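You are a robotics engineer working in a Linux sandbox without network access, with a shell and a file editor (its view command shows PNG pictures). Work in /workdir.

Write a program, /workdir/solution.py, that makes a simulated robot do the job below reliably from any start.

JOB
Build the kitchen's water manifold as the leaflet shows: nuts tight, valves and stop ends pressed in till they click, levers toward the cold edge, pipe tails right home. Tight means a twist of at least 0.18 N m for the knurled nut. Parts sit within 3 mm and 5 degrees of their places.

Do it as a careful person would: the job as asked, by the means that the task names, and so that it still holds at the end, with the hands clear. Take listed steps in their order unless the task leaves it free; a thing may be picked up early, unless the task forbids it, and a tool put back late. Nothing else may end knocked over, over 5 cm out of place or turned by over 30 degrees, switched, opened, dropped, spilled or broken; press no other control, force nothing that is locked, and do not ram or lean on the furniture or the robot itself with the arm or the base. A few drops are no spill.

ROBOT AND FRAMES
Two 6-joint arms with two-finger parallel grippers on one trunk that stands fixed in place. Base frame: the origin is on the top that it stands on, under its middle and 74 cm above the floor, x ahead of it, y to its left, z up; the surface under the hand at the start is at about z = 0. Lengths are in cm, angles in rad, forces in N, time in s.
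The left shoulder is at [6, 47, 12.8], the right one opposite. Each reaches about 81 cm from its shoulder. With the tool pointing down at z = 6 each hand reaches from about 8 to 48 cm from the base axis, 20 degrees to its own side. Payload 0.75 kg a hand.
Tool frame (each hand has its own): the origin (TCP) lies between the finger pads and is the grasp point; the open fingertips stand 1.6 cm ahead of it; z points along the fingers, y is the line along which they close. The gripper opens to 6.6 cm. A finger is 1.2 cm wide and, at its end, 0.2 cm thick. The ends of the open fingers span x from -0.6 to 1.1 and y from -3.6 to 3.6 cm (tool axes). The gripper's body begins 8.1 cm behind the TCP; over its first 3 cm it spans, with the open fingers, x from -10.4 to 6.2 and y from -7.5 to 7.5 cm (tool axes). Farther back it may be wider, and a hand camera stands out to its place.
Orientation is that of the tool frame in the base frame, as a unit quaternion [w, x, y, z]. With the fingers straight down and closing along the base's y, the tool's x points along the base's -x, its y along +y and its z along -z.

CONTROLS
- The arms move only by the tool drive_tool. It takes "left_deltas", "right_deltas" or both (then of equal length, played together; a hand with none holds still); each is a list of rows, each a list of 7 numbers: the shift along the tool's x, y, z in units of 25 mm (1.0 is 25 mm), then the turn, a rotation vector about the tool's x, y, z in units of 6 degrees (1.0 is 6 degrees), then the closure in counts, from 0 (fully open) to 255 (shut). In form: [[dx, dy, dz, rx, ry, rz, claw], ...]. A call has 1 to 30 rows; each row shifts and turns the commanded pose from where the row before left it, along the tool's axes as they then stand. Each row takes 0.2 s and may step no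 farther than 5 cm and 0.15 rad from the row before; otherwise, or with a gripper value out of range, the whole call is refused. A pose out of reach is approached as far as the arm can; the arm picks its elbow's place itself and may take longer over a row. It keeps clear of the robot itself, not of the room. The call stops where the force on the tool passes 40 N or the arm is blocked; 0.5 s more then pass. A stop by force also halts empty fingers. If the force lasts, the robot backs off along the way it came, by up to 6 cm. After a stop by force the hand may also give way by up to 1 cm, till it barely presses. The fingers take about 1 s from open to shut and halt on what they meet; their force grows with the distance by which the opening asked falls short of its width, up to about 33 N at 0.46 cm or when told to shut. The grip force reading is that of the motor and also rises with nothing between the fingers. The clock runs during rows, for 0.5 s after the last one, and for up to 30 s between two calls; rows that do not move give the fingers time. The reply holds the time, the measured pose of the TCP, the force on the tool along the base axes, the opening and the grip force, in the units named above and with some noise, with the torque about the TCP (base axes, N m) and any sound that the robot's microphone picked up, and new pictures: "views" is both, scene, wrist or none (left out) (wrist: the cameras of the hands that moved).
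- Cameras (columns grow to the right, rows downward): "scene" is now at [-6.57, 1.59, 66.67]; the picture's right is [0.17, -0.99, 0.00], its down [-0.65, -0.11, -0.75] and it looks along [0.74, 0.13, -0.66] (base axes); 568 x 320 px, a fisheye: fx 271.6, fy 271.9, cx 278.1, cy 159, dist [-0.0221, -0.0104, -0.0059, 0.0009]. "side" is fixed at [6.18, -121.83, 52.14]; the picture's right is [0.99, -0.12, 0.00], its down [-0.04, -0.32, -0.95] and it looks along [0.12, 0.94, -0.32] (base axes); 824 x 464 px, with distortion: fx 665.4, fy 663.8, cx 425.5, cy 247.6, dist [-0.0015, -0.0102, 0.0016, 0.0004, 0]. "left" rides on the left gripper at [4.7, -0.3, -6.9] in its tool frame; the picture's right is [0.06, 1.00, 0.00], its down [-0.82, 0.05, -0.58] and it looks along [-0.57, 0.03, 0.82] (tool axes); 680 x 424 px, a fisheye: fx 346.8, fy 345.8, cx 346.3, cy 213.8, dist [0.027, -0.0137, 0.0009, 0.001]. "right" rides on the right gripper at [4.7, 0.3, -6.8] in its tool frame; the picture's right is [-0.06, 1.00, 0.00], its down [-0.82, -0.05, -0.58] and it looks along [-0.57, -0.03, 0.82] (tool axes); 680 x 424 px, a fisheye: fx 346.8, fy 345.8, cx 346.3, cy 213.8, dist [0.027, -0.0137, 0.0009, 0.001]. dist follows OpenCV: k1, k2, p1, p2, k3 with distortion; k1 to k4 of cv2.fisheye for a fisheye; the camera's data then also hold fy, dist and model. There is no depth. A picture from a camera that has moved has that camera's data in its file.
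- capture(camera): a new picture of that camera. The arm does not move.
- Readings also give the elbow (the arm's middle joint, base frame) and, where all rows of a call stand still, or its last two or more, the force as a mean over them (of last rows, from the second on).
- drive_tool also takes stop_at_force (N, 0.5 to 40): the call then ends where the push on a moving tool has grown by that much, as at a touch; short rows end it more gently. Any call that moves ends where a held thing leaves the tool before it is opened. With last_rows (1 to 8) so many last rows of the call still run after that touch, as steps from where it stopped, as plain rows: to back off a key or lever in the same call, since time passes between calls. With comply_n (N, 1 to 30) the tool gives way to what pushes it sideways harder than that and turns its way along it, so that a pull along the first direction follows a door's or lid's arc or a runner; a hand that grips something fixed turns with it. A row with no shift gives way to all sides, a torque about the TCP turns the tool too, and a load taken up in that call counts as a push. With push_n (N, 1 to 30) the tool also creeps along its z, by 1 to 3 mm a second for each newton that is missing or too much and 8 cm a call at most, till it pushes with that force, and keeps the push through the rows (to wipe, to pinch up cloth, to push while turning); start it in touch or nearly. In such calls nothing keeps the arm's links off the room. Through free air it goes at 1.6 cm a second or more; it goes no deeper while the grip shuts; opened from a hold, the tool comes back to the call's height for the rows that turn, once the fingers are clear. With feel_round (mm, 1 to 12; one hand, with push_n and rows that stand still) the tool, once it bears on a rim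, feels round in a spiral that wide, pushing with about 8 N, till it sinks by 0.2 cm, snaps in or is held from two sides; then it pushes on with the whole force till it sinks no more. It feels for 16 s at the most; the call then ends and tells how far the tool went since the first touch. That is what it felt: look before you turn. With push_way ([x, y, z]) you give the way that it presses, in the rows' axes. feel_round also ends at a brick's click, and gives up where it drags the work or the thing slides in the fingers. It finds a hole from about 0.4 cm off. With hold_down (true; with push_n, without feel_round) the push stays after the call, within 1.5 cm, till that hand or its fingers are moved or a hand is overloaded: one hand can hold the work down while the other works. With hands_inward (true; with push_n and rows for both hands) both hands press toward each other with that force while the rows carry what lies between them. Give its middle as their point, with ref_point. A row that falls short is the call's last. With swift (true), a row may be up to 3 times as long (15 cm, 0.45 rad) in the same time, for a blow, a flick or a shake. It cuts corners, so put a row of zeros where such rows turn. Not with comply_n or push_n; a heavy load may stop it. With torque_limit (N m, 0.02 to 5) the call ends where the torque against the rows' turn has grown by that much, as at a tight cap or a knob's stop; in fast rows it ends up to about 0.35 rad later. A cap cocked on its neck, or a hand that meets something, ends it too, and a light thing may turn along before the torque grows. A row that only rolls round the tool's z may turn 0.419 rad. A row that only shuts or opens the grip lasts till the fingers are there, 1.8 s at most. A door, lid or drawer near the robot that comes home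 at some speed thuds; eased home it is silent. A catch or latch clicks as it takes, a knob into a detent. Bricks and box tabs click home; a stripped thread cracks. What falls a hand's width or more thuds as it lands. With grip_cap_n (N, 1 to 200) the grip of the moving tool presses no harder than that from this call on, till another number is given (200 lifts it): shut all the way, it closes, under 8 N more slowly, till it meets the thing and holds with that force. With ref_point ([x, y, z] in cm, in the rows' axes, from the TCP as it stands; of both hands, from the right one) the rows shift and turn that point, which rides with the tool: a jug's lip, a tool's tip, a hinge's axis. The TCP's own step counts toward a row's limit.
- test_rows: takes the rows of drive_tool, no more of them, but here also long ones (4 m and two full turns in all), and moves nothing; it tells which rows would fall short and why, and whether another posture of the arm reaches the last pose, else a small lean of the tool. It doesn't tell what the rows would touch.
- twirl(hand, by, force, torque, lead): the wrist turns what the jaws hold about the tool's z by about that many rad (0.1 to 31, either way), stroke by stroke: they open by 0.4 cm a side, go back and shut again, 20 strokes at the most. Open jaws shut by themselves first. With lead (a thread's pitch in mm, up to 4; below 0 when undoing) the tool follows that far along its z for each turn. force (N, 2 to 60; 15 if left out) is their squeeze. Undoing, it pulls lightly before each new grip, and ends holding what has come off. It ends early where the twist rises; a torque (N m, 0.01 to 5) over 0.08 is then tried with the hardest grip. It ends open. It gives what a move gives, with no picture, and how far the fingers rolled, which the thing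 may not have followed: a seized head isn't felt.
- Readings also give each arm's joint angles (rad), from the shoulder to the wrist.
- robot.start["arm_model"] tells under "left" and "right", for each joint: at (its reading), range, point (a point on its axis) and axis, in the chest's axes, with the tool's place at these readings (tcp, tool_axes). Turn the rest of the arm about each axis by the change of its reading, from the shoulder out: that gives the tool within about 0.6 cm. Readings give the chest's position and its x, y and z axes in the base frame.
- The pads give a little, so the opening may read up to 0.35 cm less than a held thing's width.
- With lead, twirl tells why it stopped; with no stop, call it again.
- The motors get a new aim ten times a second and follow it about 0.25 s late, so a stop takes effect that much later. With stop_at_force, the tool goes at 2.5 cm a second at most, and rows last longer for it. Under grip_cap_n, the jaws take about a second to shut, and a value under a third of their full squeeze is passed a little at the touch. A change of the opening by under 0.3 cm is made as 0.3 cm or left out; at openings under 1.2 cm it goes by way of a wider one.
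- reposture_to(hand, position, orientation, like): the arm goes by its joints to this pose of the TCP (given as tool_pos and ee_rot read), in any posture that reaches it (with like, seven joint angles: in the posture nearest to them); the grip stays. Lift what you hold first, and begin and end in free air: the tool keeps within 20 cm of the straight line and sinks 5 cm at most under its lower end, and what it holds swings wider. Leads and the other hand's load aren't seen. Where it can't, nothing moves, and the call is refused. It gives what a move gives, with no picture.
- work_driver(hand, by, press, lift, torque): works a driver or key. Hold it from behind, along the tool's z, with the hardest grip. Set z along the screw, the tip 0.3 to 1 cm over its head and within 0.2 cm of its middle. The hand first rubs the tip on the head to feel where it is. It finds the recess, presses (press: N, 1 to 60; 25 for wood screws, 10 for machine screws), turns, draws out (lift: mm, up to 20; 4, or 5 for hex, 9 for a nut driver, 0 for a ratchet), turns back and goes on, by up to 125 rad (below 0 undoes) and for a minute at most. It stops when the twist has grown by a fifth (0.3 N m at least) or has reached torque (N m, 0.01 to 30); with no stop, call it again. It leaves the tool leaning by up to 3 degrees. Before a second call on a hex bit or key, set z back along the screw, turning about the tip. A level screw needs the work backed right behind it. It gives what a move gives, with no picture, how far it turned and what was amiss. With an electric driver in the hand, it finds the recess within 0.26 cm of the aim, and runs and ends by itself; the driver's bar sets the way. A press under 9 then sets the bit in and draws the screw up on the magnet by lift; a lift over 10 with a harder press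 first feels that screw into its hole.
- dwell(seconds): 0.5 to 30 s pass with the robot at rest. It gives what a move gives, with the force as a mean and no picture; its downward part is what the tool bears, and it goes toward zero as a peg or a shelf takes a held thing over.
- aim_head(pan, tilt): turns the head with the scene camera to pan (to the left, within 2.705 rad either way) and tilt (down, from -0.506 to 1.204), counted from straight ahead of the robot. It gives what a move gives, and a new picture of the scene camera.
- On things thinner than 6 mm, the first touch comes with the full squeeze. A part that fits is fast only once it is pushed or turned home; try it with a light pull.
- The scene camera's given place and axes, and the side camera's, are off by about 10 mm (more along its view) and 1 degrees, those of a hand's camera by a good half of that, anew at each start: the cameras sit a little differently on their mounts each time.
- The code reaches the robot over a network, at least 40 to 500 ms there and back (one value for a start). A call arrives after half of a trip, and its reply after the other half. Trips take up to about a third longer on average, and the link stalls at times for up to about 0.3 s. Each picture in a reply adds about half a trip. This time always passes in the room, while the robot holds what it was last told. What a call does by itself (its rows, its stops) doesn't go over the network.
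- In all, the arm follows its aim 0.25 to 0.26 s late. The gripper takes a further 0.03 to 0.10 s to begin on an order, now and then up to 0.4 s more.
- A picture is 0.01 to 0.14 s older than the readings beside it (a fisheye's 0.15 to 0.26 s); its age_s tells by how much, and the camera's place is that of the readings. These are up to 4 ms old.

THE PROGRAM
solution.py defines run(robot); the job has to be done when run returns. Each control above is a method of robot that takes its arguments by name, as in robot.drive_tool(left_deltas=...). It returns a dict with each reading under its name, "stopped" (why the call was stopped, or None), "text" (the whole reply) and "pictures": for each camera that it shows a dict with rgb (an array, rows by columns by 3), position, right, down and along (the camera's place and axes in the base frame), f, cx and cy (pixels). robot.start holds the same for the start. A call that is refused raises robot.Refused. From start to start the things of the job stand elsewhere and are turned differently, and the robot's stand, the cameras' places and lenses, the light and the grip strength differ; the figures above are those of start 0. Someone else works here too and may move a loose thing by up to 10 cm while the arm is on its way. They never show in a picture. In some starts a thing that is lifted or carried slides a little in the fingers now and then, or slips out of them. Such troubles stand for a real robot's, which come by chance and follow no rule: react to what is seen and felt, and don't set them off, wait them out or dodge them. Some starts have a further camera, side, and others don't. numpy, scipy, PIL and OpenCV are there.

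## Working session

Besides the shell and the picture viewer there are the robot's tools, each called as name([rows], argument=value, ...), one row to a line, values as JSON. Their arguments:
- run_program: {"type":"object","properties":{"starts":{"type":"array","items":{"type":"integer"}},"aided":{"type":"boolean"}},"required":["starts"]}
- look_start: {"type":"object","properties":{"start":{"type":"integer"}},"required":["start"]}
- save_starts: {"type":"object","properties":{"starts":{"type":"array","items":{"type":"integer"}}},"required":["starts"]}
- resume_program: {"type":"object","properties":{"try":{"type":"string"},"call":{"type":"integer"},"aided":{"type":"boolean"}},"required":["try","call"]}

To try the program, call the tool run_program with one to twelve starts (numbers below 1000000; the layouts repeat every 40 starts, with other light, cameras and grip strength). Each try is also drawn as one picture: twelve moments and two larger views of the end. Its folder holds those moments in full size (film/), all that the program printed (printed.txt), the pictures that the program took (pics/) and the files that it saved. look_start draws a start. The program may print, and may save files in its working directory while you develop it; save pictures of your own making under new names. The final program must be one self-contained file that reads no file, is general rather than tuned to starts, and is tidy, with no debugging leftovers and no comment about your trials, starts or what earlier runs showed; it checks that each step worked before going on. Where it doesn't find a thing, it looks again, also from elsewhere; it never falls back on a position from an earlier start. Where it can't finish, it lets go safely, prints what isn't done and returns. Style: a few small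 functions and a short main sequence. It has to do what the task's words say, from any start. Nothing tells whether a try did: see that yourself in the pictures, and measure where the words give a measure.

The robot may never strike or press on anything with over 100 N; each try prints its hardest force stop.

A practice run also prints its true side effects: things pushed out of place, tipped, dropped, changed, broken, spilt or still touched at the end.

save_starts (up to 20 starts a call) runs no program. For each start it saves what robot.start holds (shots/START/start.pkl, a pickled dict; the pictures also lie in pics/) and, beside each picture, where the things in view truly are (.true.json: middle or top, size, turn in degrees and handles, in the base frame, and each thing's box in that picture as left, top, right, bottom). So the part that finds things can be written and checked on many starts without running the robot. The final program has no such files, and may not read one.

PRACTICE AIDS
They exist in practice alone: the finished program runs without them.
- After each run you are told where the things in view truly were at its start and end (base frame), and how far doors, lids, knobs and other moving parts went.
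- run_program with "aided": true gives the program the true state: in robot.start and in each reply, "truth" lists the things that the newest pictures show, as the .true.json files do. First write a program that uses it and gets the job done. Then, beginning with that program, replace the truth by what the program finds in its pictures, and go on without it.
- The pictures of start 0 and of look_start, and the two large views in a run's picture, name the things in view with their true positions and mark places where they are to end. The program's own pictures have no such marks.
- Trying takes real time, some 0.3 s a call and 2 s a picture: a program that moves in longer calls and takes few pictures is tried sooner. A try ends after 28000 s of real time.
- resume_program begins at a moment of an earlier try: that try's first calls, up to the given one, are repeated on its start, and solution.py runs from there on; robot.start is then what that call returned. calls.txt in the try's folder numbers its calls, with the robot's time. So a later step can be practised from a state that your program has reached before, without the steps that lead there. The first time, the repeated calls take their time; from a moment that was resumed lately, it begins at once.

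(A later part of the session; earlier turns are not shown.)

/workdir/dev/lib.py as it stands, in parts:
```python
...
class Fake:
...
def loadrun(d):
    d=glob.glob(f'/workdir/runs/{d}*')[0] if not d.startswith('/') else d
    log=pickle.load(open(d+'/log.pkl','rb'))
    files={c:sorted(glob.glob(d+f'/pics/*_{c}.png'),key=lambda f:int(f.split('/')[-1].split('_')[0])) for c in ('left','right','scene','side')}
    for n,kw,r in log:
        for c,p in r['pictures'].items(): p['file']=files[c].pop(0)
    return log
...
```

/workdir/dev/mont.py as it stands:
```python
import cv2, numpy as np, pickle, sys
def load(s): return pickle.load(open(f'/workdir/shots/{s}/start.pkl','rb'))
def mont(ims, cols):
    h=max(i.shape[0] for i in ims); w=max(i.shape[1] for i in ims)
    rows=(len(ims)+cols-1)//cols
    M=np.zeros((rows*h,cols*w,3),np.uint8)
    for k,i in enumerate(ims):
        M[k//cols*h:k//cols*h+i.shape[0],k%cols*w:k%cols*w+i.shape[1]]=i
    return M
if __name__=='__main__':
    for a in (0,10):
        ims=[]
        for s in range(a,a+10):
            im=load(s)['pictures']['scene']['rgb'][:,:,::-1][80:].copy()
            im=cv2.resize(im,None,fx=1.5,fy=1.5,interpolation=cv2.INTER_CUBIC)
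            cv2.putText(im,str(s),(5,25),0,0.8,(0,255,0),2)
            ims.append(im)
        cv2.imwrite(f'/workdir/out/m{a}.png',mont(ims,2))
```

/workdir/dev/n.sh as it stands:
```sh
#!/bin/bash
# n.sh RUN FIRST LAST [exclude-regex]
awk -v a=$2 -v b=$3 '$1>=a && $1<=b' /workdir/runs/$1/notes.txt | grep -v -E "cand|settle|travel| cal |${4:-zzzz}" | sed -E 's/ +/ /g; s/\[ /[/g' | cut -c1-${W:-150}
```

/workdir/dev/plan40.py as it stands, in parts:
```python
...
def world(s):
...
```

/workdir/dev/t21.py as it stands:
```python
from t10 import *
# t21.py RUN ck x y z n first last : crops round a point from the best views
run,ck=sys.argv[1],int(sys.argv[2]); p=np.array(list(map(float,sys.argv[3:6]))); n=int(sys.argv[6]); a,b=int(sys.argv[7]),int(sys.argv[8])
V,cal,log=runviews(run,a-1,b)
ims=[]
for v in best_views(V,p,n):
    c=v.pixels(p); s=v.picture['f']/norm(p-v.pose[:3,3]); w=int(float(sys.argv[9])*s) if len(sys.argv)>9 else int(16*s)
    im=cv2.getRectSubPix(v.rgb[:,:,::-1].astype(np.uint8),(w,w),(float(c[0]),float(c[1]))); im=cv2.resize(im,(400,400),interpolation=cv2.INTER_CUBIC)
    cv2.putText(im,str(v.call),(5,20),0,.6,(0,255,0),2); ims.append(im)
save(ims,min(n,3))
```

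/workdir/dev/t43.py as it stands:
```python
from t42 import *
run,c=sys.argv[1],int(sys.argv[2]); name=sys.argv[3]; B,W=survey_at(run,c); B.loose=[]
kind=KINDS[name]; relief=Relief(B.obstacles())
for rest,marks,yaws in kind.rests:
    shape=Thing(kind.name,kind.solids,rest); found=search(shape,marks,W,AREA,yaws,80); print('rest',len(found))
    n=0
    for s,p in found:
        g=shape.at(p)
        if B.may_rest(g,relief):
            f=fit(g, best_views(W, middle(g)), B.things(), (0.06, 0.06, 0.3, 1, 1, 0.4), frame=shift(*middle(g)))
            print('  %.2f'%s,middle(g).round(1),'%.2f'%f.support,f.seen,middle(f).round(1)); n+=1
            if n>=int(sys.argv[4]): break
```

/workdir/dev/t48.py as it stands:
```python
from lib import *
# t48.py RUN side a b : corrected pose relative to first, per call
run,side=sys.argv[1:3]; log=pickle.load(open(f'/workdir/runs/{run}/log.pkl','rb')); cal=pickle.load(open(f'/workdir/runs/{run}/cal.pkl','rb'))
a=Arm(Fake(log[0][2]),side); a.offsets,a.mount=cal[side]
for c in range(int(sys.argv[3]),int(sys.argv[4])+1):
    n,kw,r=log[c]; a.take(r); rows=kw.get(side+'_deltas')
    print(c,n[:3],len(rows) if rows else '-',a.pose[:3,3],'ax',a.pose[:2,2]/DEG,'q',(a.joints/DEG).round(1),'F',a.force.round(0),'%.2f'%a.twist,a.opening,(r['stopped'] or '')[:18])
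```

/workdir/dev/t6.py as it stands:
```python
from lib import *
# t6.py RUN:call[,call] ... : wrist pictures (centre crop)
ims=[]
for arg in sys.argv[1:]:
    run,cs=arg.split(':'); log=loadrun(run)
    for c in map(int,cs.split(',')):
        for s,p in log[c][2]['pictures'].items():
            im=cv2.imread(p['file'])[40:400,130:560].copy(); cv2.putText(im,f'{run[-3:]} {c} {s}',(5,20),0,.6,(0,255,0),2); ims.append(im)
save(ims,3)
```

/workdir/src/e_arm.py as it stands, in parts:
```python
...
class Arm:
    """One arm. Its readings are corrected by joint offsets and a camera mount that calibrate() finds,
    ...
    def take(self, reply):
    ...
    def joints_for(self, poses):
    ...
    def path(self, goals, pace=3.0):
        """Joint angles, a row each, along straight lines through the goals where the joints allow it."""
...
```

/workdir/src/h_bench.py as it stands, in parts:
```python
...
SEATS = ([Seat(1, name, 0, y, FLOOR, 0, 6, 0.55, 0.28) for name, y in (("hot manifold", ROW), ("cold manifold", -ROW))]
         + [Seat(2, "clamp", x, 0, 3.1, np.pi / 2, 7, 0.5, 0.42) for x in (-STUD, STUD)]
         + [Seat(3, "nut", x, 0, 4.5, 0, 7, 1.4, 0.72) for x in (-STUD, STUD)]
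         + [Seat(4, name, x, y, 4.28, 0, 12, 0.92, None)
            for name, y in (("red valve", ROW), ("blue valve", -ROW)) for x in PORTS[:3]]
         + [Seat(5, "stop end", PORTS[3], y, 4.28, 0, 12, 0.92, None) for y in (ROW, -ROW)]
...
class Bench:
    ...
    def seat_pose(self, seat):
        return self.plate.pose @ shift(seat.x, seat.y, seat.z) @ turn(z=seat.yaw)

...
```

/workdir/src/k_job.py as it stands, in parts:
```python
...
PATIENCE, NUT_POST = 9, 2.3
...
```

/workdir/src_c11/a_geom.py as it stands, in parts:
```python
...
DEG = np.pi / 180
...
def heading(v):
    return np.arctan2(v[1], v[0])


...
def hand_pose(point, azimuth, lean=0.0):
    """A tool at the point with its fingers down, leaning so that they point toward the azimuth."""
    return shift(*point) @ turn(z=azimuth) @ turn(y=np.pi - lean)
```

```bash
cd /workdir/dev; export OMP_NUM_THREADS=1; timeout 200 python t21.py 032_start233 724 31.5 -17.1 5 6 680 724 12; timeout 300 python t43.py 032_start233 724 "blue valve" 6
```

```text
rest 80
  0.58 [ 31.5 -11.5   4.2] 0.77 193 [ 31.4 -11.5   4. ]
  0.26 [17.8  4.   4.2] 0.18 125 [17.9  4.   4.2]
  0.25 [20.7 18.8  4.2] 0.18 153 [20.7 18.5  4. ]
  0.25 [13.  14.4  4.2] 0.15 139 [12.8 14.3  3.7]
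  0.24 [14.2 20.7  4.2] 0.16 156 [14.4 20.8  4.4]
  0.24 [19.  20.5  4.2] 0.19 155 [18.7 20.7  4.5]
rest 37
  0.57 [ 29.6 -38.2   1.1] 0.50 230 [ 29.6 -38.3   1. ]
  0.31 [ 28.  -39.2   1.1] 0.21 222 [ 27.7 -38.8   1. ]
  0.25 [ 29.9 -40.    1.1] 0.21 211 [ 30.3 -39.7   1. ]
  0.22 [16.5 19.7  1.1] 0.19 93 [16.7 19.2  1.3]
  0.22 [11.4  6.9  1.1] 0.18 72 [11.7  6.7  1.3]
  0.20 [ 30.  -36.8   1.1] 0.20 172 [ 30.  -36.8   1.2]
rest 30
  0.56 [ 29.2 -38.6   1.1] 0.78 200 [ 29.  -38.9   1. ]
  0.29 [ 30.5 -37.1   1.1] 0.24 148 [ 30.5 -37.    0.7]
  0.25 [11.5  7.2  1.1] 0.22 77 [12.4  6.9  1.1]
  0.25 [ 27.7 -39.3   1.1] 0.18 203 [ 27.6 -39.6   1. ]
  0.24 [ 29.3 -40.7   1.1] 0.15 211 [ 29.2 -40.6   1.3]
  0.22 [21.2 19.3  1.1] 0.17 131 [21.2 18.7  1.2]
```

View /workdir/out/a.png

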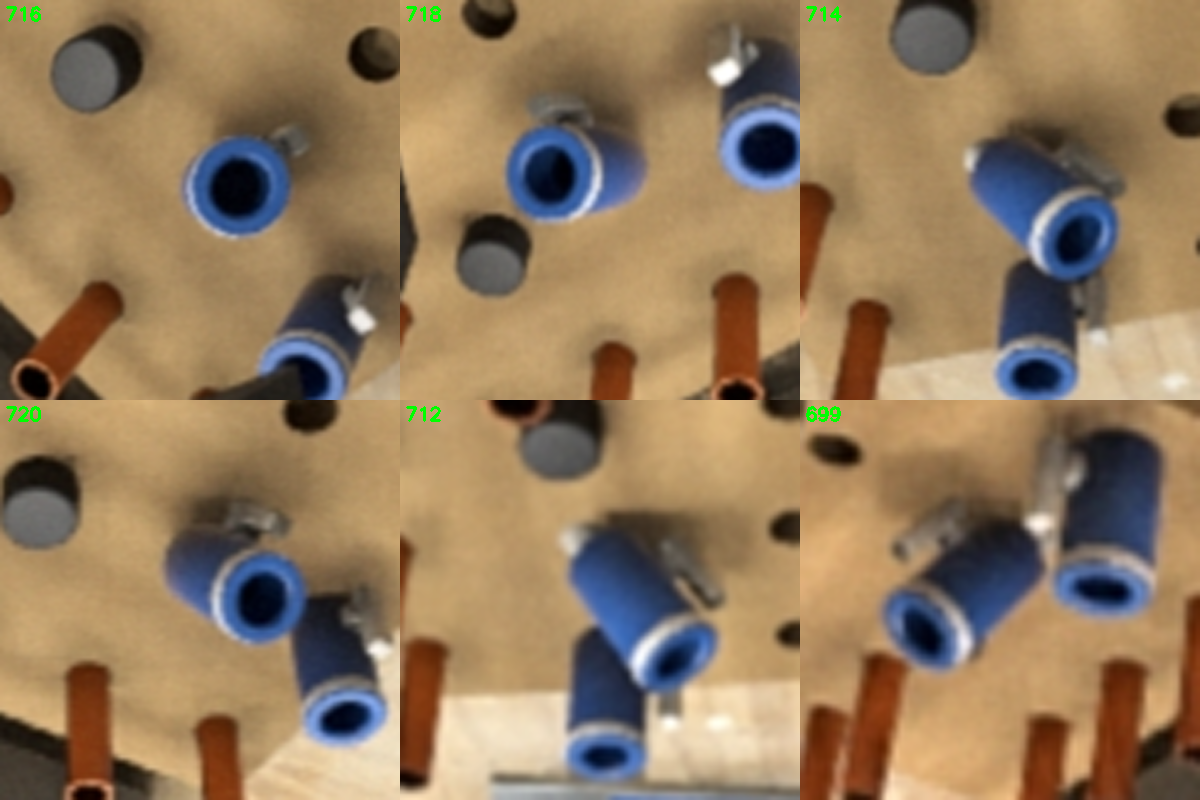

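```bash
cd /workdir; W=140 dev/n.sh 032_start228 175 184; W=140 dev/n.sh 032_start228 366 437; cd dev; timeout 100 python t48.py 032_start228 left 376 402
```

```text
175 locate plate 0.77 486 [0.2 0.08 0.03 0.1 0.05 -0.07] [0.09 0.04]
175 RESULT clamp -10.8 0 0.9 56 [0. 0.03 -0.2 -0.09 -0.02 -0.08]
175 checkpoint 3 t=452 cpu=88
175 plan clamp 1.25 left lean 16.18 [29.91 -8.09 3. ] False
178 spot clamp 0.95 101 [-0.36 -0.08 -0.24 0.04 0.03 -0.09]
183 STOP stopped in row 1 (left hand): the force on the tool passed its limit a [39.15 45.38 2.69]
183 gripped 2.67 [0.26 -0.19 -0.01 -0.17 0.07 -0.22] [0.39 -0.13 0.3 -0.23 0.01 -0.27]
184 MISHAP the fingers missed the clamp
184 checkpoint 3 t=471 cpu=89
366 locate plate 0.85 322 [-0.01 0.04 0.03 0.02 0. 0.03] [0.01 0. ]
366 RESULT nut -10.8 0 0.69 50 [-0.1 0.28 0.18 -0.01 0.03 0.2 ]
366 checkpoint 5 t=943 cpu=145
366 plan nut 1.11 left lean 5.92 [29.91 -8.02 4.47] False
370 spot nut 0.84 50 [0.17 -0.04 3.85 0.24 -0.11 0.01]
380 gripped 2.32 [-0.15 0.07 -0.38 0.17 -0.07 0.06] [-0.01 0.13 -0.39 0.2 -0.05 0.17]
384 held 0.64 68 [-0.04 -0.53 0.12 0.03 -0.04 -0.12]
384 locate plate 0.79 445 [-0.17 0. 0.01 0.06 0.03 0.03] [0.05 0.03]
386 held 0.66 68 [-0. -0.4 0.03 0.03 0. -0.07]
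386 locate plate 0.87 287 [-0.16 0.09 0.06 -0.02 0. -0.04] [-0.02 0. ]
394 lower 0.0 [0. 0.1 0.07 -0.14 0.16 1.27] [10.1 -24.1 2.4] 
395 lower 0.0 [0.2 0.27 0.12 -0.1 0.2 0.97] [9.3 -22.3 1.6] 
396 lower 0.0 [0.25 0.52 0.14 -0.13 0.2 0.96] [9.3 -21.2 2.9] 
397 lower 0.0 [0.32 0.66 0.15 -0.18 0.21 0.97] [8.3 -19.7 5.3] 
398 lower 0.0 [0.25 0.89 0.24 -0.22 0.22 0.97] [8.4 -19.3 5.9] 
399 lower 0.0 [0.37 1.28 0.11 -0.25 0.23 0.98] [7.7 -18.5 7.7] 
401 STOP stopped in row 2 (left hand): the force on the tool passed its limit a [31.25 -7.98 10.68]
401 MISHAP the left arm met something
401 checkpoint 5 t=1004 cpu=149
406 plan nut 1.01 left lean 6.76 [29.96 -8.06 4.46] False
408 held 0.47 65 [-0.22 -11.95 0.3 0.18 -0.07 -0.86]
408 MISHAP the nut has slid in the fingers
408 checkpoint 5 t=1014 cpu=155
412 plan nut 9.0 left lean True True False
418 plan nut 0.52 right lean 0.19 [29.96 -8.06 4.46] False
423 spot nut 0.59 51 [-0.39 0.72 0.36 -0.1 -0.26 0.01]
427 gripped 2.42 [0.11 -0.06 0.07 0.02 -0.07 0.25] [0.19 -0.3 0.17 0.02 -0.06 0.33]
431 held 0.63 71 [0.06 1.03 -0.16 -0. 0.01 0.03]
431 locate plate 0.25 215 [-0.04 -0.01 2.21 0.03 -0.8 0.03] [-0.13 -0.26]
431 MISHAP the plate is not where it was
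431 checkpoint 5 t=1088 cpu=169
435 plan nut 0.02 right lean 1.08 [29.96 -8.06 4.46] False
437 held 0.65 72 [0.08 0.24 -0.17 0.02 0.03 0. ]
437 locate plate 0.21 217 [-0.03 0.01 1.76 0.06 -0.74 -0.03] [-0.1 -0.17]
437 MISHAP the plate is not where it was
437 checkpoint 5 t=1098 cpu=171
376 rep - [45.31 18.68  6.59] ax [ 0.41 -0.72] q [36.1 29.2 79.6 -1.9 71.   4.2] F [ 0.  1. -6.] -0.00 3.42 
377 rep - [45.54 19.35  5.68] ax [0.34 0.38] q [35.7 29.9 80.3 -2.9 70.4  5.2] F [ 1. -2.  4.] 0.04 3.42 
378 rep - [45.68 19.67  5.21] ax [0.33 0.75] q [35.4 30.2 80.7 -3.1 69.8  5.3] F [ 1. -2.  4.] -0.02 3.42 
379 dri 5 [45.56 19.77  2.77] ax [0.35 0.81] q [35.4 31.8 83.  -3.3 65.9  5.6] F [ 2. -2.  4.] 0.00 3.42 
380 dri 2 [45.54 19.81  2.65] ax [0.22 0.72] q [35.3 31.8 83.2 -3.  65.8  5.5] F [-2.  0.  7.] -0.00 2.32 
381 dri 5 [45.72 19.83  5.14] ax [0.41 0.61] q [35.2 30.1 81.1 -3.1 69.4  5.3] F [-0.  0. -6.] 0.01 2.32 
382 rep - [45.76 19.79  5.21] ax [0.52 0.58] q [35.2 30.  81.  -3.1 69.5  5.3] F [ 1. -2. -6.] 0.07 2.32 
383 dri 30 [30.19 -5.08 12.16] ax [ 2.47 -5.43] q [ 65.6  45.1  40.8  -2.2  88.6 154.2] F [-7. 19. -5.] 0.03 2.32 
384 dri 4 [29.61 -5.91 12.24] ax [ 2.46 -5.87] q [ 66.4  46.8  37.7  -2.1  89.7 159.6] F [-6. 16. -3.] -0.04 2.32 
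385 dri 2 [29.68 -7.9  10.21] ax [ 2.48 -6.  ] q [ 67.1  54.8  26.3  -2.1  93.  160.8] F [-8. 19. -5.] -0.01 2.32 
386 dri 5 [29.6  -7.82  8.  ] ax [ 2.13 -5.86] q [ 67.1  53.2  33.6  -1.9  87.5 160.6] F [ 11. -25.   2.] 0.00 2.32 
387 dri 1 [29.65 -7.86  7.97] ax [ 2.3  -6.02] q [ 67.1  53.1  33.9  -1.9  87.1 160.6] F [  9. -23.   2.] -0.00 2.32 
388 rep - [31.15 -7.31  8.35] ax [ 2.88 -5.48] q [ 65.7  54.   31.3  -2.5  88.9 159. ] F [-9. 20. -4.] 0.02 2.32 
389 rep - [30.33 -7.63  7.86] ax [ 2.48 -5.86] q [ 66.4  53.5  33.4  -2.1  87.2 159.9] F [ 10. -22.   2.] -0.04 2.32 
390 rep - [30.   -7.76  7.98] ax [ 2.09 -6.28] q [ 66.6  53.2  33.7  -1.6  87.  160.2] F [  6. -14.  -1.] -0.03 2.32 
391 rep - [31.08 -7.35  8.43] ax [ 3.13 -5.69] q [ 65.9  53.8  31.6  -2.8  88.5 159.3] F [-10.  20.  -3.] 0.02 2.32 
392 rep - [30.22 -7.69  7.85] ax [ 2.56 -5.78] q [ 66.6  53.5  33.3  -2.2  87.3 160.2] F [  7. -15.  -2.] -0.00 2.32 
393 rep - [29.82 -7.84  8.09] ax [ 2.49 -6.16] q [ 66.9  53.1  33.7  -2.1  87.  160.6] F [  6. -13.  -1.] -0.02 2.32 
394 rep - [29.73 -7.95  7.64] ax [ 2.34 -6.49] q [ 67.   52.9  34.9  -1.8  85.7 160.7] F [ 10. -24.   2.] -0.01 2.32 
395 rep - [29.69 -7.96  7.33] ax [ 2.26 -6.74] q [ 66.9  52.5  36.3  -1.6  84.7 160.7] F [  9. -22.   2.] -0.02 2.32 
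396 rep - [29.7  -7.97  7.34] ax [ 2.35 -6.98] q [ 66.9  52.2  37.   -1.6  84.1 160.7] F [  9. -21.   3.] -0.01 2.32 
397 rep - [29.71 -8.02  7.34] ax [ 2.36 -7.13] q [ 67.   52.   37.3  -1.6  83.7 160.7] F [  8. -20.   5.] -0.05 2.32 
398 rep - [29.72 -8.05  7.34] ax [ 2.54 -7.29] q [ 67.   51.9  37.5  -1.6  83.4 160.7] F [  8. -19.   6.] -0.01 2.32 
399 rep - [29.72 -8.07  7.36] ax [ 2.63 -7.69] q [ 67.   51.3  38.6  -1.6  82.4 160.7] F [  8. -18.   8.] -0.01 2.32 
400 dri 1 [29.72 -8.06  7.37] ax [ 2.82 -8.16] q [ 67.   50.7  39.9  -1.6  81.3 160.7] F [ 10. -22.   2.] -0.08 2.32 
401 dri 30 [31.25 -7.98 10.68] ax [  5.43 -11.67] q [ 65.8  47.4  40.3  -2.2  79.9 157.2] F [-1.  2. -3.] -0.01 2.07 stopped in row 2 (
402 rep - [32.55 -7.57 11.05] ax [  6.62 -11.63] q [ 64.9  47.3  39.8  -3.3  79.9 157.9] F [ 0. -2. -5.] -0.01 2.07 
```

```bash
cd /workdir/dev; timeout 100 python - <<'E'
from lib import *
log=loadrun('032_start228')
for c in (183,401,1388,1407): print(c,log[c][2]['stopped']); 
print(log[401][2]['text'][:900])
print([ (i,list(r['pictures'])) for i,(n,k,r) in enumerate(log) if 380<i<440 and r['pictures']])
E
timeout 100 python t6.py 032_start228:386,408,423,431,590,626
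```

```text
183 stopped in row 1 (left hand): the force on the tool passed its limit at 40 N (the readings are from after the stop); the commanded pose is now the measured one
401 stopped in row 2 (left hand): the force on the tool passed its limit at 67 N (the readings are from after the stop); the commanded pose is now the measured one
1388 stopped (left hand): the force on the tool passed its limit at 40 N (the readings are from after the stop); the commanded pose is now the measured one
1407 stopped (left hand): the force on the tool passed its limit at 40 N (the readings are from after the stop); the commanded pose is now the measured one
time: 1003.5
left_tool_pos: [31.44, -7.75, 10.47]
left_ee_rot: [0.021, 0.711, -0.694, 0.108]
left_force: [-1.4, 2.3, -2.8]
left_wrist_torque: [0.07, 0.02, -0.01]
left_opening: 2.07
left_grasp_force: 33.1
left_joint angles: [1.148, 0.827, 0.0, 0.703, -0.038, 1.395, 2.744]
left_elbow: [16.71, 23.2, 28.7]
right_tool_pos: [34.5, -51.59, 26.81]
right_ee_rot: [0.007, -0.014, 1.0, 0.017]
right_force: [-0.7, -0.4, 0.1]
right_wrist_torque: [0.02, -0.02, 0.01]
right_opening: 6.59
right_grasp_force: 0.1
right_joint angles: [-0.183, -0.232, 0.0, 1.689, 0.035, 1.677, -0.209]
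right_elbow: [4.89, -46.8, 43.41]
left joints allow a turn about the tool's z of: [5.76, -0.175]
chest position: [0.01, -0.0, 12.79]
chest axes: [[1.0, 0.0, 0.0], [0.0, 1.0, 0.0], [0.0, 0.0, 1.0]]
head pan, tilt: [0.229, 1.201]
heard: thud
stops so far: 2, the hardest at 67 N
stopped in row 2 (left hand): the force on the tool pa
[(384, ['left']), (386, ['left']), (408, ['left']), (423, ['right']), (431, ['right']), (437, ['right'])]
```

View /workdir/out/a.png

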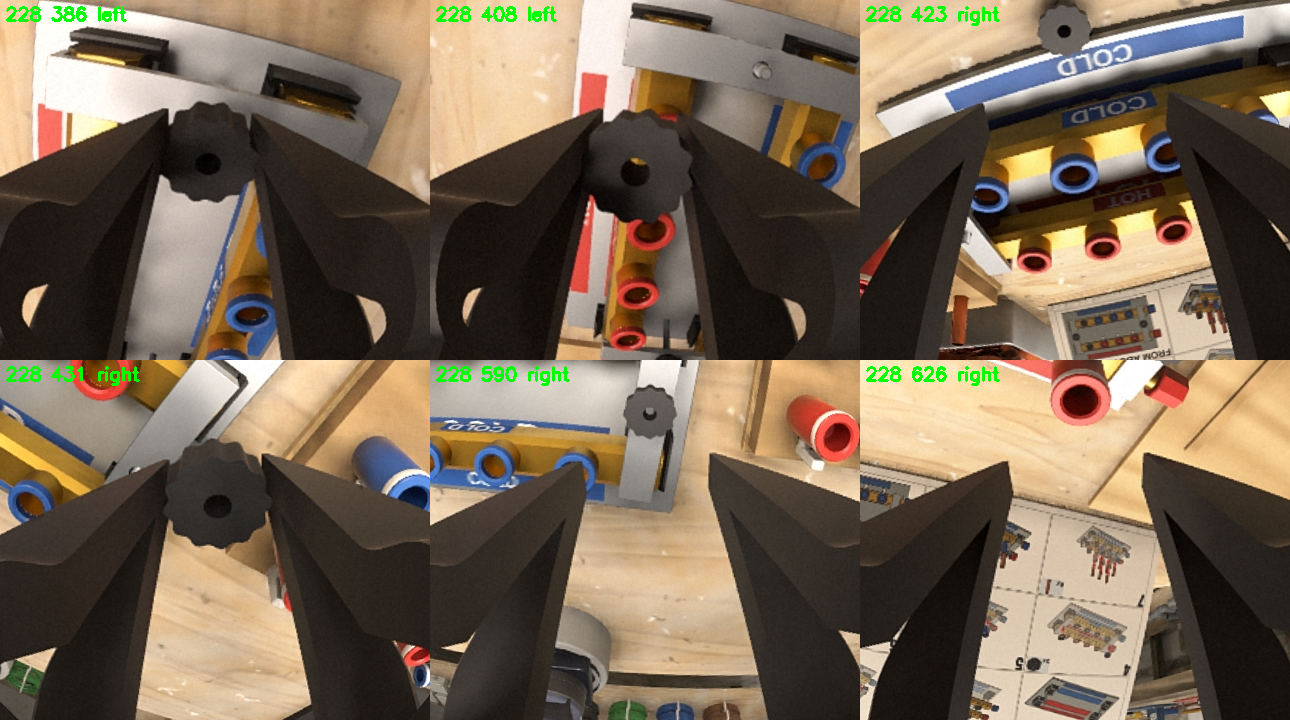

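```bash
cd /workdir/dev; timeout 100 python - <<'E'
from lib import *
log=loadrun('032_start228')
for c in (400,401):
    kw=log[c][1]; print(c,{k:v for k,v in kw.items() if 'deltas' not in k}); print(np.array(kw['left_deltas'])[:5].round(3))
print(log[401][2]['text'][850:])
print(log[400][2]['text'][-300:]); print(log[400][2]['time'],log[401][2]['time'])
for c in range(402,409): print(c,log[c][0],[l for l in log[c][2]['text'].splitlines() if 'heard' in l])
E
timeout 100 python t48.py 032_start228 left 402 408; ls ../runs/032_start228/film; grep -n "401\|400" ../runs/032_start228/calls.txt | head -4 | cut -c1-200
```

```text
400 {'views': 'none'}
[[  0.12   0.02  -0.42   0.04   0.23  -0.03 255.  ]]
401 {'views': 'none', 'torque_limit': 0.15}
[[ -0.     0.     0.    -0.    -0.     1.28 255.  ]
 [ -0.     0.     0.    -0.    -0.     1.22 255.  ]
 [ -0.     0.     0.    -0.    -0.     1.22 255.  ]
 [ -0.     0.     0.    -0.    -0.     1.22 255.  ]
 [ -0.     0.     0.    -0.    -0.     1.22 255.  ]]
ped in row 2 (left hand): the force on the tool passed its limit at 67 N (the readings are from after the stop); the commanded pose is now the measured one
, 0.0, 1.689, 0.035, 1.677, -0.209]
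right_elbow: [4.89, -46.8, 43.41]
left joints allow a turn about the tool's z of: [5.76, -0.175]
chest position: [0.01, -0.0, 12.79]
chest axes: [[1.0, 0.0, 0.0], [0.0, 1.0, 0.0], [0.0, 0.0, 1.0]]
head pan, tilt: [0.229, 1.201]
stops so far: 1, the hardest at 40 N
1002.2 1003.5
402 reposture_to []
403 drive_tool []
404 reposture_to []
405 drive_tool []
406 drive_tool []
407 reposture_to []
408 drive_tool []
402 rep - [32.55 -7.57 11.05] ax [  6.62 -11.63] q [ 64.9  47.3  39.8  -3.3  79.9 157.9] F [ 0. -2. -5.] -0.01 2.07 
403 dri - [32.58 -7.57 11.14] ax [  6.79 -11.79] q [ 64.8  47.3  39.7  -3.3  79.9 157.9] F [ 1. -2. -4.] 0.01 2.07 
404 rep - [31.43 -7.83 10.42] ax [  5.54 -11.4 ] q [ 65.7  47.5  40.6  -2.4  79.7 157.6] F [ 1. -3.  4.] 0.00 2.07 
405 dri 2 [31.32 -7.85 10.28] ax [  5.12 -11.34] q [ 65.7  47.5  40.7  -2.2  79.7 157.2] F [-0.  1. -2.] 0.02 2.07 
406 dri 3 [31.29 -7.84 13.4 ] ax [  5.2  -11.42] q [ 65.7  48.5  32.9  -2.2  86.5 157.3] F [-8. 20. -6.] -0.00 2.07 
407 rep - [31.32 -7.89 13.38] ax [  5.2  -11.27] q [ 65.7  48.9  32.1  -2.2  86.9 157.3] F [-10.  20.  -5.] 0.01 2.07 
408 dri 6 [29.63 -5.78 11.36] ax [ 2.02 -6.04] q [ 66.1  45.9  41.   -1.6  87.2 160.1] F [ 10. -22.   2.] -0.05 2.07 
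00_0s.png
01_76s.png
02_149s.png
03_338s.png
04_523s.png
05_925s.png
06_1147s.png
07_1573s.png
08_1937s.png
09_2639s.png
10_3082s.png
11_3493s.png
400:400 1002.2 s drive_tool
401:401 1003.5 s drive_tool
540:540 1401.0 s drive_tool
1139:1139 2400.5 s reposture_to
```

```bash
cd /workdir; for r in runs/02[78]_* runs/03[012]_*; do awk -v r=${r#runs/} '/ plan nut/{ if ($7+0>1.5 && $0 !~ /True$/ && $0 ~ / 4\.[3-6][0-9]? *\]/) {p=$0; on=1} else on=0; next} on&&/RESULT|MISHAP/{print r, p, "->", $1,$2,$3,$4,$5,$6,$7; on=0}' $r/notes.txt; done | sed -E 's/ +/ /g' | cut -c1-150
```

```text
028_start100 268 plan nut 0.21 left lean 5.94 [41.07 0.68 4.63] False -> 366 RESULT nut 10.8 0 0.88 51
028_start114 634 plan nut 0.9 left lean 6.26 [42.11 -0.84 4.47] False -> 727 MISHAP the nut slipped out of
028_start114 766 plan nut 1.8 left lean 6.23 [41.8 -0.71 4.42] False -> 833 MISHAP the nut does not go
028_start114 837 plan nut 2.55 left lean 2.39 [41.62 -0.05 4.4 ] False -> 858 MISHAP the left arm does not
028_start114 862 plan nut 1.8 left lean 10.09 [41.61 -0.05 4.37] False -> 917 MISHAP the nut does not go
030_start125 640 plan nut 0.22 left lean 1.63 [33.68 0.93 4.46] False -> 643 MISHAP the nut is not where
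030_start125 720 plan nut 0.24 left lean 2.29 [33.68 0.93 4.46] False -> 723 MISHAP the nut is not where
030_start125 760 plan nut 0.5 left lean 4.28 [33.68 0.93 4.46] False -> 775 MISHAP the nut has slid in
030_start140 230 plan nut 0.22 left lean 6.12 [41.09 0.65 4.55] False -> 390 RESULT nut 10.8 0 0.62 53
030_start154 246 plan nut 1.04 left lean 5.91 [42.12 -0.78 4.59] False -> 399 RESULT nut 10.8 0 0.57 51
031_start176 269 plan nut 0.87 left lean 5.98 [39.13 -2.78 4.46] False -> 524 MISHAP the fingers do not come
031_start179 222 plan nut 0.18 left lean 5.57 [39.95 0.18 4.56] False -> 231 MISHAP the fingers missed the nut
031_start179 274 plan nut 0.19 left lean 5.57 [39.95 0.18 4.56] False -> 386 MISHAP the left arm does not
031_start179 430 plan nut 0.74 left lean 3.76 [39.89 0.24 4.51] False -> 543 RESULT nut 10.8 0 0.61 44
031_start181 215 plan nut 0.39 left lean 6.08 [41.33 -0.22 4.52] False -> 386 RESULT nut -10.8 0 0.64 45
031_start182 713 plan nut 0.14 left lean 5.71 [37.38 -0.9 4.49] False -> 715 MISHAP the nut has slid in
031_start182 719 plan nut 2.43 left lean 42.28 [37.38 -0.9 4.49] False -> 724 MISHAP the left arm does not
031_start194 256 plan nut 1.09 left lean 5.79 [42.11 -0.81 4.44] False -> 499 MISHAP the left arm does not
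031_start194 503 plan nut 0.56 left lean 7.68 [42.11 -0.67 4.35] False -> 521 MISHAP the nut has slid in
032_start227 298 plan nut 0.11 left lean 4.09 [23.2 -7.13 4.55] False -> 419 RESULT nut 10.8 0 0.71 51
032_start228 366 plan nut 1.11 left lean 5.92 [29.91 -8.02 4.47] False -> 401 MISHAP the left arm met something
032_start228 406 plan nut 1.01 left lean 6.76 [29.96 -8.06 4.46] False -> 408 MISHAP the nut has slid in
032_start230 237 plan nut 0.23 left lean 6.21 [40.88 0.46 4.57] False -> 345 RESULT nut 10.8 0 0.57 48
032_start232 321 plan nut 0.44 left lean 6.23 [27.61 -7.98 4.56] False -> 432 RESULT nut 10.8 0 0.67 53
```

```bash
cd /workdir/dev; cat > t60.py <<'E'
from plan40 import *
# reach of the studs per layout
for s in range(40):
    B=world(s); out=[]
    for seat in [x for x in SEATS if x.name=='nut']:
        o=[]
        for a in B.arms:
            P=B.seat_pose(seat)@hand_pose((0,0,NUT_POST+1.5),heading(B.seat_pose(seat)[:3,3]-a.shoulder))
            o.append('%3.0f'%(a.joints_for(P)[2]/DEG))
        out.append('/'.join(o))
    if min(max(map(int,x.split('/'))) for x in out)<60 or min(int(x.split('/')[0]) for x in out)<55: print(s,out)
E
sed -i 's#glob.glob(./workdir/src/\[a-x\]_\*.py.)#glob.glob("/workdir/src/[a-x]_*.py")#' lib.py; timeout 300 python t60.py
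```

```text
0 ['107/ 11', ' 40/ 69']
3 [' 96/ 11', ' 11/ 75']
4 [' 79/ 84', ' 54/ 63']
5 ['102/ 48', ' 58/ 49']
10 [' 89/ 11', ' 11/100']
11 [' 95/ 11', ' 11/ 68']
16 [' 11/ 47', ' 86/ 65']
17 [' 78/ 33', ' 11/100']
18 [' 99/ 11', ' 11/ 78']
19 [' 94/ 51', ' 28/ 34']
20 [' 88/ 60', ' 24/ 19']
21 [' 19/ 11', ' 86/ 62']
22 [' 26/ 44', ' 99/ 39']
23 ['109/ 11', ' 48/ 80']
25 [' 93/ 59', ' 54/ 11']
26 [' 94/ 11', ' 11/ 76']
27 ['102/ 11', ' 39/ 93']
28 [' 94/ 11', ' 11/ 85']
29 [' 86/ 11', ' 11/ 88']
30 [' 75/ 77', ' 24/ 16']
31 [' 11/ 88', ' 86/ 11']
32 [' 97/ 11', ' 11/ 90']
34 [' 82/ 65', ' 11/ 11']
37 ['113/ 11', ' 54/ 64']
```

```bash
cd /workdir/dev; export OMP_NUM_THREADS=1; timeout 200 python t21.py 032_start228 486 26 10 3 6 440 486 22; W=140 ./n.sh 032_start228 486 500 | head -20;  W=140 ./n.sh 032_start228 586 690 | head -50
```

```text
486 SURVEY missing {}
486 checkpoint 5 t=1225 cpu=215
486 plan nut 0.76 right lean 0.19 [24.84 -7.53 4.5 ] False
489 spot nut 0.63 52 [-0.45 -0.34 -1.46 -0.08 0.01 -0.02]
496 gripped 2.39 [-0.07 0.06 0.25 0.03 0.01 -0.1 ] [-0.1 -0.16 0.25 0.06 0.04 -0.07]
500 held 0.51 68 [-0.01 -2.01 0.02 -0.13 0.01 0.04]
500 locate plate 0.78 182 [0.22 0. -0.49 0.02 0.05 -0.05] [0.02 0.04]
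590 locate plate 0.6 551 [-0.04 -0.13 0.35 -0.02 -0.07 -0.12] [-0.02 -0.06]
590 RESULT nut 10.8 0 0.75 48 [-0. -0.06 0.05 -0.01 0.02 0.32]
590 checkpoint 6 t=1523 cpu=230
590 plan red valve 2.41 right lean 23.92 [30.08 10.12 4.1 ] False
594 spot red valve 0.88 130 [0.27 -0.79 0.55 -0.05 -0.02 0.23]
594 lever 0.71 0.01
598 gripped 2.46 [0.35 0.45 0.01 0.07 -0.08 0.04] [0.35 0.45 0.01 0.09 -0.09 0.07]
601 held 0.64 242 [-0.1 0.54 -0.07 -0.05 -0.06 0.13]
601 lever 0.49 -0.09
601 locate plate 0.59 111 [0.04 0.05 1.17 0.09 0.08 0.09] [0.05 0.03]
601 mouth 0.72 13 [-0.39 0.05 -0. ]
603 held 0.68 238 [-0.17 -0.01 -0.25 -0.03 -0.04 0.09]
603 lever 0.61 -0.15
603 locate plate 0.45 248 [0.21 0.08 -0.01 0.03 -0.04 -0.01] [0.02 -0.02]
603 mouth 0.64 20 [0.09 0.08 0. ]
608 lower 0.0 [0.27 0.14 -0.15 -0.07 0. 1.48] [6.2 19.6 2.6] 
609 lower 0.0 [0.42 0.51 0.06 -0.07 0.02 1.47] [5. 16.9 4.8] 
610 lower 0.0 [0.5 0.65 0.09 -0.11 0.04 1.47] [2.1 8.5 2.3] 
611 lower 0.0 [0.46 0.76 0.12 -0.14 0.01 1.47] [4. 13.6 8.6] 
612 lower 8.0 [0.14 0.18 0.03 0.12 -0.01 1.07] [3. 4.7 9.2] 
613 lower 8.0 [0.14 0.18 0.03 0.12 -0.01 1.05] [1. 0.4 7.3] 
614 lower 12.0 [0.08 -0.04 -0.16 0.12 -0.02 0.95] [-3.2 -13.8 7. ] 
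615 lower 16.0 [-0.07 -0.32 -0.19 0.14 -0.03 0.67] [-2.1 -9. 13.1] 
616 lower 16.0 [-0.07 -0.32 -0.19 0.14 -0.03 0.67] [-2.2 -10.6 12.7] 
617 held 0.64 234 [-0.16 0.95 -0.34 0.03 0.05 0.06]
617 lever 0.6 0.12
618 poke 19.0 [-0.06 -0.08 0.61] [5.3 13.7 24.9] False held
619 poke 22.0 [-0.06 -0.09 0.6 ] [3.2 13.8 27.1] False held
620 poke 25.0 [-0.08 -0.09 0.58] [3.5 8.2 26. ] False held
621 poke 28.0 [-0.25 -0.12 0.4 ] [1.9 6.6 25.5] False held
622 poke 31.0 [-0.43 -0.21 -0.1 ] [-2.6 -11.5 18.3] True held
626 locate plate 0.46 296 [0.08 -0.06 0.13 -0.08 0.03 -0.01] [-0.05 -0.01]
626 lever 0.37 3.28
626 RESULT red valve -7.2 4.0 0.5 122 [-1.47 -1.21 3.65 -0.01 -0.49 -0.66]
626 cold edge 1 [0. -0.25 0. ] 0.25
629 locate plate 0.57 623 [-0.04 -0.08 -0.45 0.01 -0.1 0.05] [0.01 -0.1 ]
629 lever 0.36 -1.71
629 RESULT red valve -7.2 4.0 0.55 132 [-2.11 -1.64 1.6 0.02 -0.55 -0.66]
629 checkpoint 7 t=1600 cpu=243
629 plan blue valve 1.23 right lean 15.94 [21.94 10.65 4.33] False
632 spot blue valve 0.7 126 [1.1 -0.06 -0.3 -0.01 0.08 0.01]
632 lever 0.41 -0.28
639 gripped 2.49 [0.05 -0.04 0.09 0.17 0.05 0.06] [-0.11 0.03 0.11 0.18 -0. 0.2 ]
642 held 0.66 258 [-0.73 0.52 0.04 0.03 -0.05 -0.26]
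642 lever 0.52 -4.37
642 locate plate 0.44 348 [0.02 -0.02 -1.44 0.01 0.03 -0.28] [0.01 0.02]
642 mouth 0.62 34 [0.01 0.03 -0. ]
644 held 0.62 266 [-0.32 0.2 -0.1 0.16 0.02 -0.28]
644 lever 0.47 7.67
644 locate plate 0.47 323 [-0.13 -0.13 0.66 0.03 0.03 -0.13] [0.03 0.02]
```

View /workdir/out/a.png

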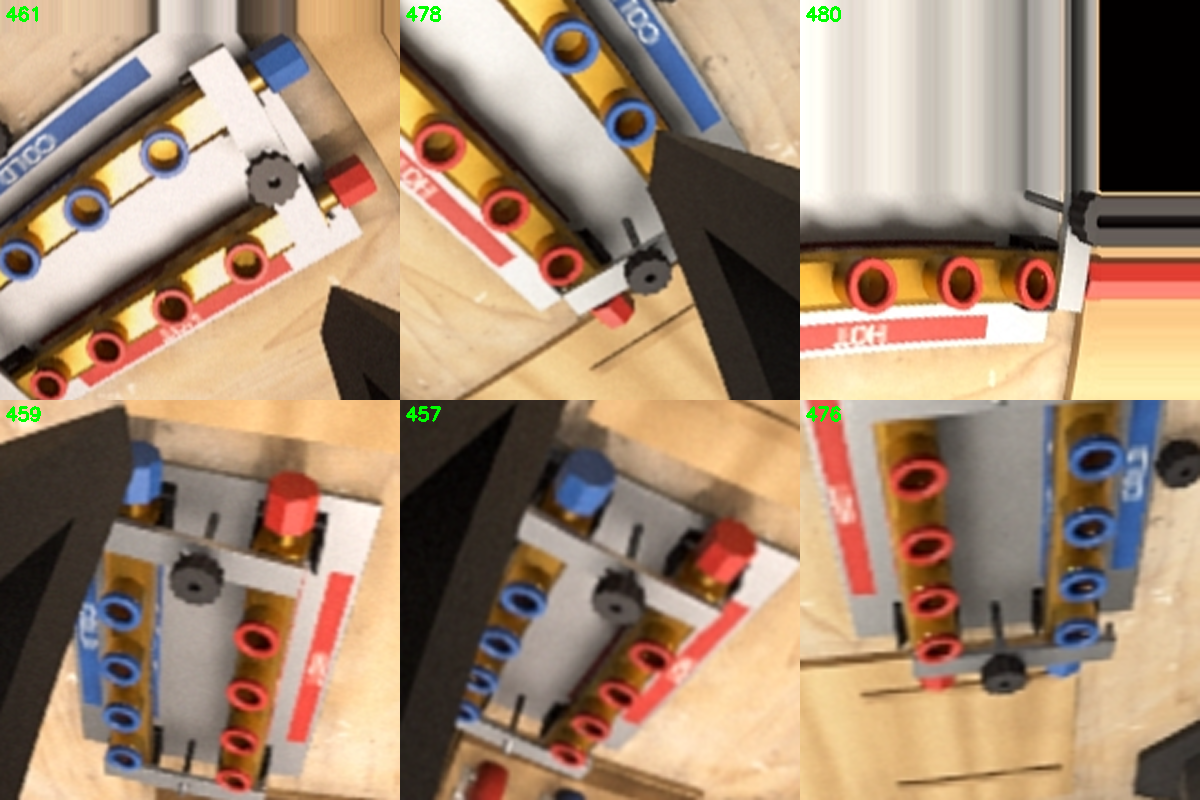

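```bash
cd /workdir/dev; cat > t61.py <<'E'
from lib import *
import os
for d in sorted(glob.glob('/workdir/runs/02[78]_*')+glob.glob('/workdir/runs/03[0-9]_*')):
    if not os.path.exists(d+'/cal.pkl'): continue
    log=pickle.load(open(d+'/log.pkl','rb')); cal=pickle.load(open(d+'/cal.pkl','rb')); out=[]
    for c,(n,kw,r) in enumerate(log):
        if kw.get('torque_limit')==0.15 and log[c-1][1].get('torque_limit')!=0.15:
            side=[k[:-7] for k in kw if 'deltas' in k][0]; a=Arm(Fake(log[0][2]),side); a.offsets,a.mount=cal[side]; a.take(log[c-1][2]); P=a.pose; q3=a.joints[2]/DEG; a.take(r)
            t=np.arccos(-P[2,2])/DEG
            if t>2.5 or r['stopped']: out.append('%d %s tilt %.1f q3 %.0f dz %.2f dxy %.2f %s'%(c,side[0],t,q3,(a.pose-P)[2,3],norm((a.pose-P)[:2,3]),(r['stopped'] or '')[:45]))
        if 'heard: thud' in r['text']: out.append('THUD %d'%c)
    if out: print(d[-12:],out)
E
timeout 500 python t61.py
```

```text
/027_start42 ['348 l tilt 3.1 q3 85 dz -0.01 dxy 0.45 ']
/027_start69 ['260 l tilt 2.6 q3 89 dz -0.30 dxy 0.20 ']
028_start100 ['293 l tilt 5.2 q3 47 dz -0.26 dxy 0.17 ']
028_start114 ['664 l tilt 8.1 q3 44 dz 0.02 dxy 0.16 ', '682 l tilt 6.4 q3 37 dz -0.21 dxy 0.28 ', '699 l tilt 6.9 q3 41 dz -0.29 dxy 0.62 ']
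/028_start82 ['384 l tilt 2.8 q3 112 dz 0.05 dxy 0.20 ']
/028_start83 ['266 l tilt 3.1 q3 98 dz -0.09 dxy 0.43 ']
/028_start84 ['216 l tilt 2.7 q3 59 dz 0.04 dxy 0.06 ']
/028_start88 ['335 l tilt 4.2 q3 52 dz -0.25 dxy 0.18 ']
/028_start90 ['294 l tilt 2.8 q3 94 dz 0.03 dxy 0.38 ', '312 l tilt 4.1 q3 96 dz -0.07 dxy 0.40 ']
030_start128 ['393 l tilt 3.4 q3 63 dz -0.02 dxy 0.13 ']
030_start129 ['474 l tilt 3.2 q3 119 dz -0.27 dxy 0.41 ', '597 l tilt 2.5 q3 74 dz 0.34 dxy 0.32 ']
030_start137 ['630 r tilt 3.0 q3 104 dz -0.06 dxy 0.84 ']
030_start140 ['257 l tilt 8.5 q3 54 dz -0.06 dxy 0.36 ']
030_start154 ['277 l tilt 6.9 q3 39 dz -0.30 dxy 0.48 ', '428 l tilt 2.9 q3 88 dz 0.07 dxy 0.35 ']
031_start169 ['251 l tilt 2.8 q3 119 dz -0.05 dxy 0.44 ']
031_start176 ['298 l tilt 8.6 q3 43 dz -0.02 dxy 0.10 ']
031_start179 ['300 l tilt 7.3 q3 53 dz 0.04 dxy 0.49 ']
031_start181 ['238 l tilt 7.7 q3 47 dz 0.02 dxy 0.51 ', '260 l tilt 7.1 q3 47 dz 0.26 dxy 0.84 ', '279 l tilt 7.2 q3 47 dz -0.32 dxy 0.64 ']
031_start182 ['277 l tilt 8.3 q3 95 dz -0.49 dxy 1.24 ']
031_start183 ['222 l tilt 4.0 q3 113 dz -0.41 dxy 0.21 ']
031_start191 ['324 l tilt 2.8 q3 90 dz 0.04 dxy 0.31 ']
031_start194 ['288 l tilt 8.9 q3 44 dz 0.10 dxy 0.23 ']
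032_start227 ['331 l tilt 6.2 q3 55 dz -0.13 dxy 0.30 ']
032_start228 ['401 l tilt 8.7 q3 40 dz 3.31 dxy 1.54 stopped in row 2 (left hand): the force on th', 'THUD 401', '513 r tilt 4.3 q3 96 dz -0.63 dxy 0.20 ']
032_start230 ['263 l tilt 7.3 q3 50 dz -0.21 dxy 0.32 ']
032_start232 ['350 l tilt 7.4 q3 47 dz -0.09 dxy 0.37 ']
```

```bash
cd /workdir; grep -E "RESULT|MISHAP|^[0-9]+ plan|SURVEY|STOP" runs/032_start226/notes.txt | sed -E 's/ +/ /g' | cut -c1-120 | awk '$1>400'
```

```text
433 STOP stopped in row 8 (right hand): the torque grew by the amount asked; th [35.09 -7.83 6.63]
441 STOP stopped in row 3 (right hand): the torque grew by the amount asked; th [35.05 -7.75 6.68]
453 RESULT nut 10.8 0 0.73 44 [-0.1 0.11 -0.07 -0.05 0.05 0.28]
453 plan red valve 3.84 right lean 31.73 [36.95 10.57 4.15] False
489 STOP stopped in row 2 (right hand): the force on the tool passed its limit [36.38 10.11 9.64]
489 MISHAP the right arm met something
494 plan red valve 1.6 right lean 31.19 [36.93 10.47 4.23] False
496 MISHAP the red valve has slid in the fingers
500 plan red valve 0.92 right lean 20.77 [37.52 5.71 4.23] False
517 RESULT red valve -2.4 4.0 0.73 111 [-0.29 -0.34 -0.43 0.04 -0.07 0.51]
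520 RESULT red valve -2.4 4.0 0.73 115 [-0.24 -0.49 -0.14 0.06 -0.08 0.55]
520 plan blue valve 1.22 right lean 16.08 [28.58 9.47 4.33] False
552 RESULT blue valve -7.2 -4.0 0.79 113 [ 1.93 1.55 1.24 0.11 -0.07 0.15]
555 RESULT blue valve -7.2 -4.0 0.69 123 [ 2.32 2.03 1.34 0.06 -0.02 0.13]
555 plan red valve 0.52 right lean 7.92 [37.86 1.16 4.28] False
594 RESULT red valve 2.4 4.0 0.76 104 [-0.4 -0.24 -0.27 0.04 -0.09 0.12]
597 RESULT red valve 2.4 4.0 0.75 127 [-0.45 -0.23 0.44 0.03 -0.08 0.04]
597 plan blue valve 0.53 right lean 8.1 [29.23 4.75 4.34] False
629 RESULT blue valve -2.4 -4.0 0.77 109 [ 1.39 0.6 -0.05 0.05 0.01 0.08]
632 RESULT blue valve -2.4 -4.0 0.72 129 [ 1.49 1.37 0.84 -0.02 -0.02 0.12]
632 plan blue valve 3.2 right lean 42.62 [32. 0. 22.] True
662 plan blue valve 0.46 left lean 8.07 [29.93 0.05 4.25] False
688 RESULT blue valve 2.4 -4.0 0.82 80 [ 0.01 0.02 1.25 -0.06 0.03 0.24]
692 RESULT blue valve 2.4 -4.0 0.64 132 [ 0.61 -1.26 -0.11 -0.02 -0.08 0.13]
692 plan red valve 5.03 right lean 0.0 [ 24.85 -16.7 1.2 ] False
721 plan red valve 3.0 left lean 31.61 [36.5 10.57 4.27] False
752 RESULT red valve -7.2 4.0 0.73 119 [ 0.43 0.41 5.56 -0.15 0.1 0.18]
755 RESULT red valve -7.2 4.0 0.74 142 [ 0.02 0.22 5.67 -0.02 -0.07 0.08]
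755 plan red valve 0.06 left lean 0.23 [36.45 10.54 4.25] False
770 RESULT red valve -7.2 4.0 0.81 102 [ 0.2 0.27 -0.08 -0.06 0.01 0.26]
773 RESULT red valve -7.2 4.0 0.73 138 [ 0.03 0.31 0.79 -0. -0.08 0.11]
773 plan stop end 0.02 right lean 0.33 [38.46 -3.74 4.23] False
842 RESULT stop end 7.2 4.0 0.84 38 [ 0.31 -0.12 0.01 0.03 -0.01 0.06]
842 plan stop end 0.01 right lean 0.07 [30.54 -4.75 4.23] False
874 RESULT stop end 7.2 -4.0 0.79 38 [ 0.13 -0.3 0.03 0.05 0.01 0.04]
874 plan pipe 3.1 right lean 31.98 [36.51 10.62 8.24] False
906 RESULT pipe -7.2 4.0 0.88 60 [ 0.01 0.4 0.12 -0.1 0.03 -0.05]
906 plan pipe 1.98 right lean 24.23 [37.15 5.77 8.11] False
937 STOP stopped in row 2 (right hand): the force on the tool passed its limit [36.7 5.21 12.43]
937 MISHAP the right arm met something
942 plan pipe 0.93 right lean 23.69 [37.24 5.84 8.2 ] False
944 MISHAP the pipe has slid in the fingers
948 plan pipe 0.87 right lean 16.18 [28.64 9.46 8.18] False
971 STOP stopped in row 2 (right hand): the force on the tool passed its limit [28.5 9.16 12.11]
971 MISHAP the right arm met something
1017 SURVEY missing {'pipe': 1}
1017 plan pipe 2.0 right lean 23.69 [37.29 5.87 8.23] False
1053 RESULT pipe -2.4 4.0 0.84 58 [ 0.49 0.49 0. 0.09 -0.06 0.11]
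1053 plan pipe 1.94 right lean 23.84 [28.6 9.53 8.2 ] False
1109 MISHAP the pipe has slid in the fingers
1113 plan pipe 2.9 right lean 45.81 [37.57 0.96 8.18] False
1145 RESULT pipe 2.4 4.0 0.79 61 [ 0.35 0.34 0.09 0.1 0.35 -0.14]
1145 plan pipe 1.97 right lean 23.87 [28.58 9.49 8.27] False
1174 MISHAP the right arm does not get to its place
1178 plan pipe 1.25 right lean 28.43 [28.6 9.48 8.24] False
1180 MISHAP the pipe has slid in the fingers
1184 plan pipe 1.91 right lean 36.43 [28.6 9.48 8.24] False
1188 MISHAP the pipe has slid in the fingers
1192 plan pipe 2.47 right lean 42.39 [28.57 9.41 8.23] False
1336 MISHAP the pipe does not go in
1385 SURVEY missing {}
1385 plan pipe 0.91 left lean 7.78 [28.57 9.58 8.26] False
1402 RESULT pipe -7.2 -4.0 0.77 52 [ 0.43 -0.03 -0.03 0. 0.03 0.09]
1402 plan pipe 0.67 right lean 8.1 [29.24 4.74 8.23] False
1442 RESULT pipe -2.4 -4.0 0.89 49 [-0.18 0. 0.03 0.01 -0.04 0.03]
1442 plan pipe 3.11 left lean 56.56 [32. 0. 22.] True
1477 plan pipe 0.06 right lean 0.11 [29.98 0.09 8.37] False
1503 RESULT pipe 2.4 -4.0 0.84 51 [ 0.2 -0.24 -0.12 0.02 0.01 0.01]
```

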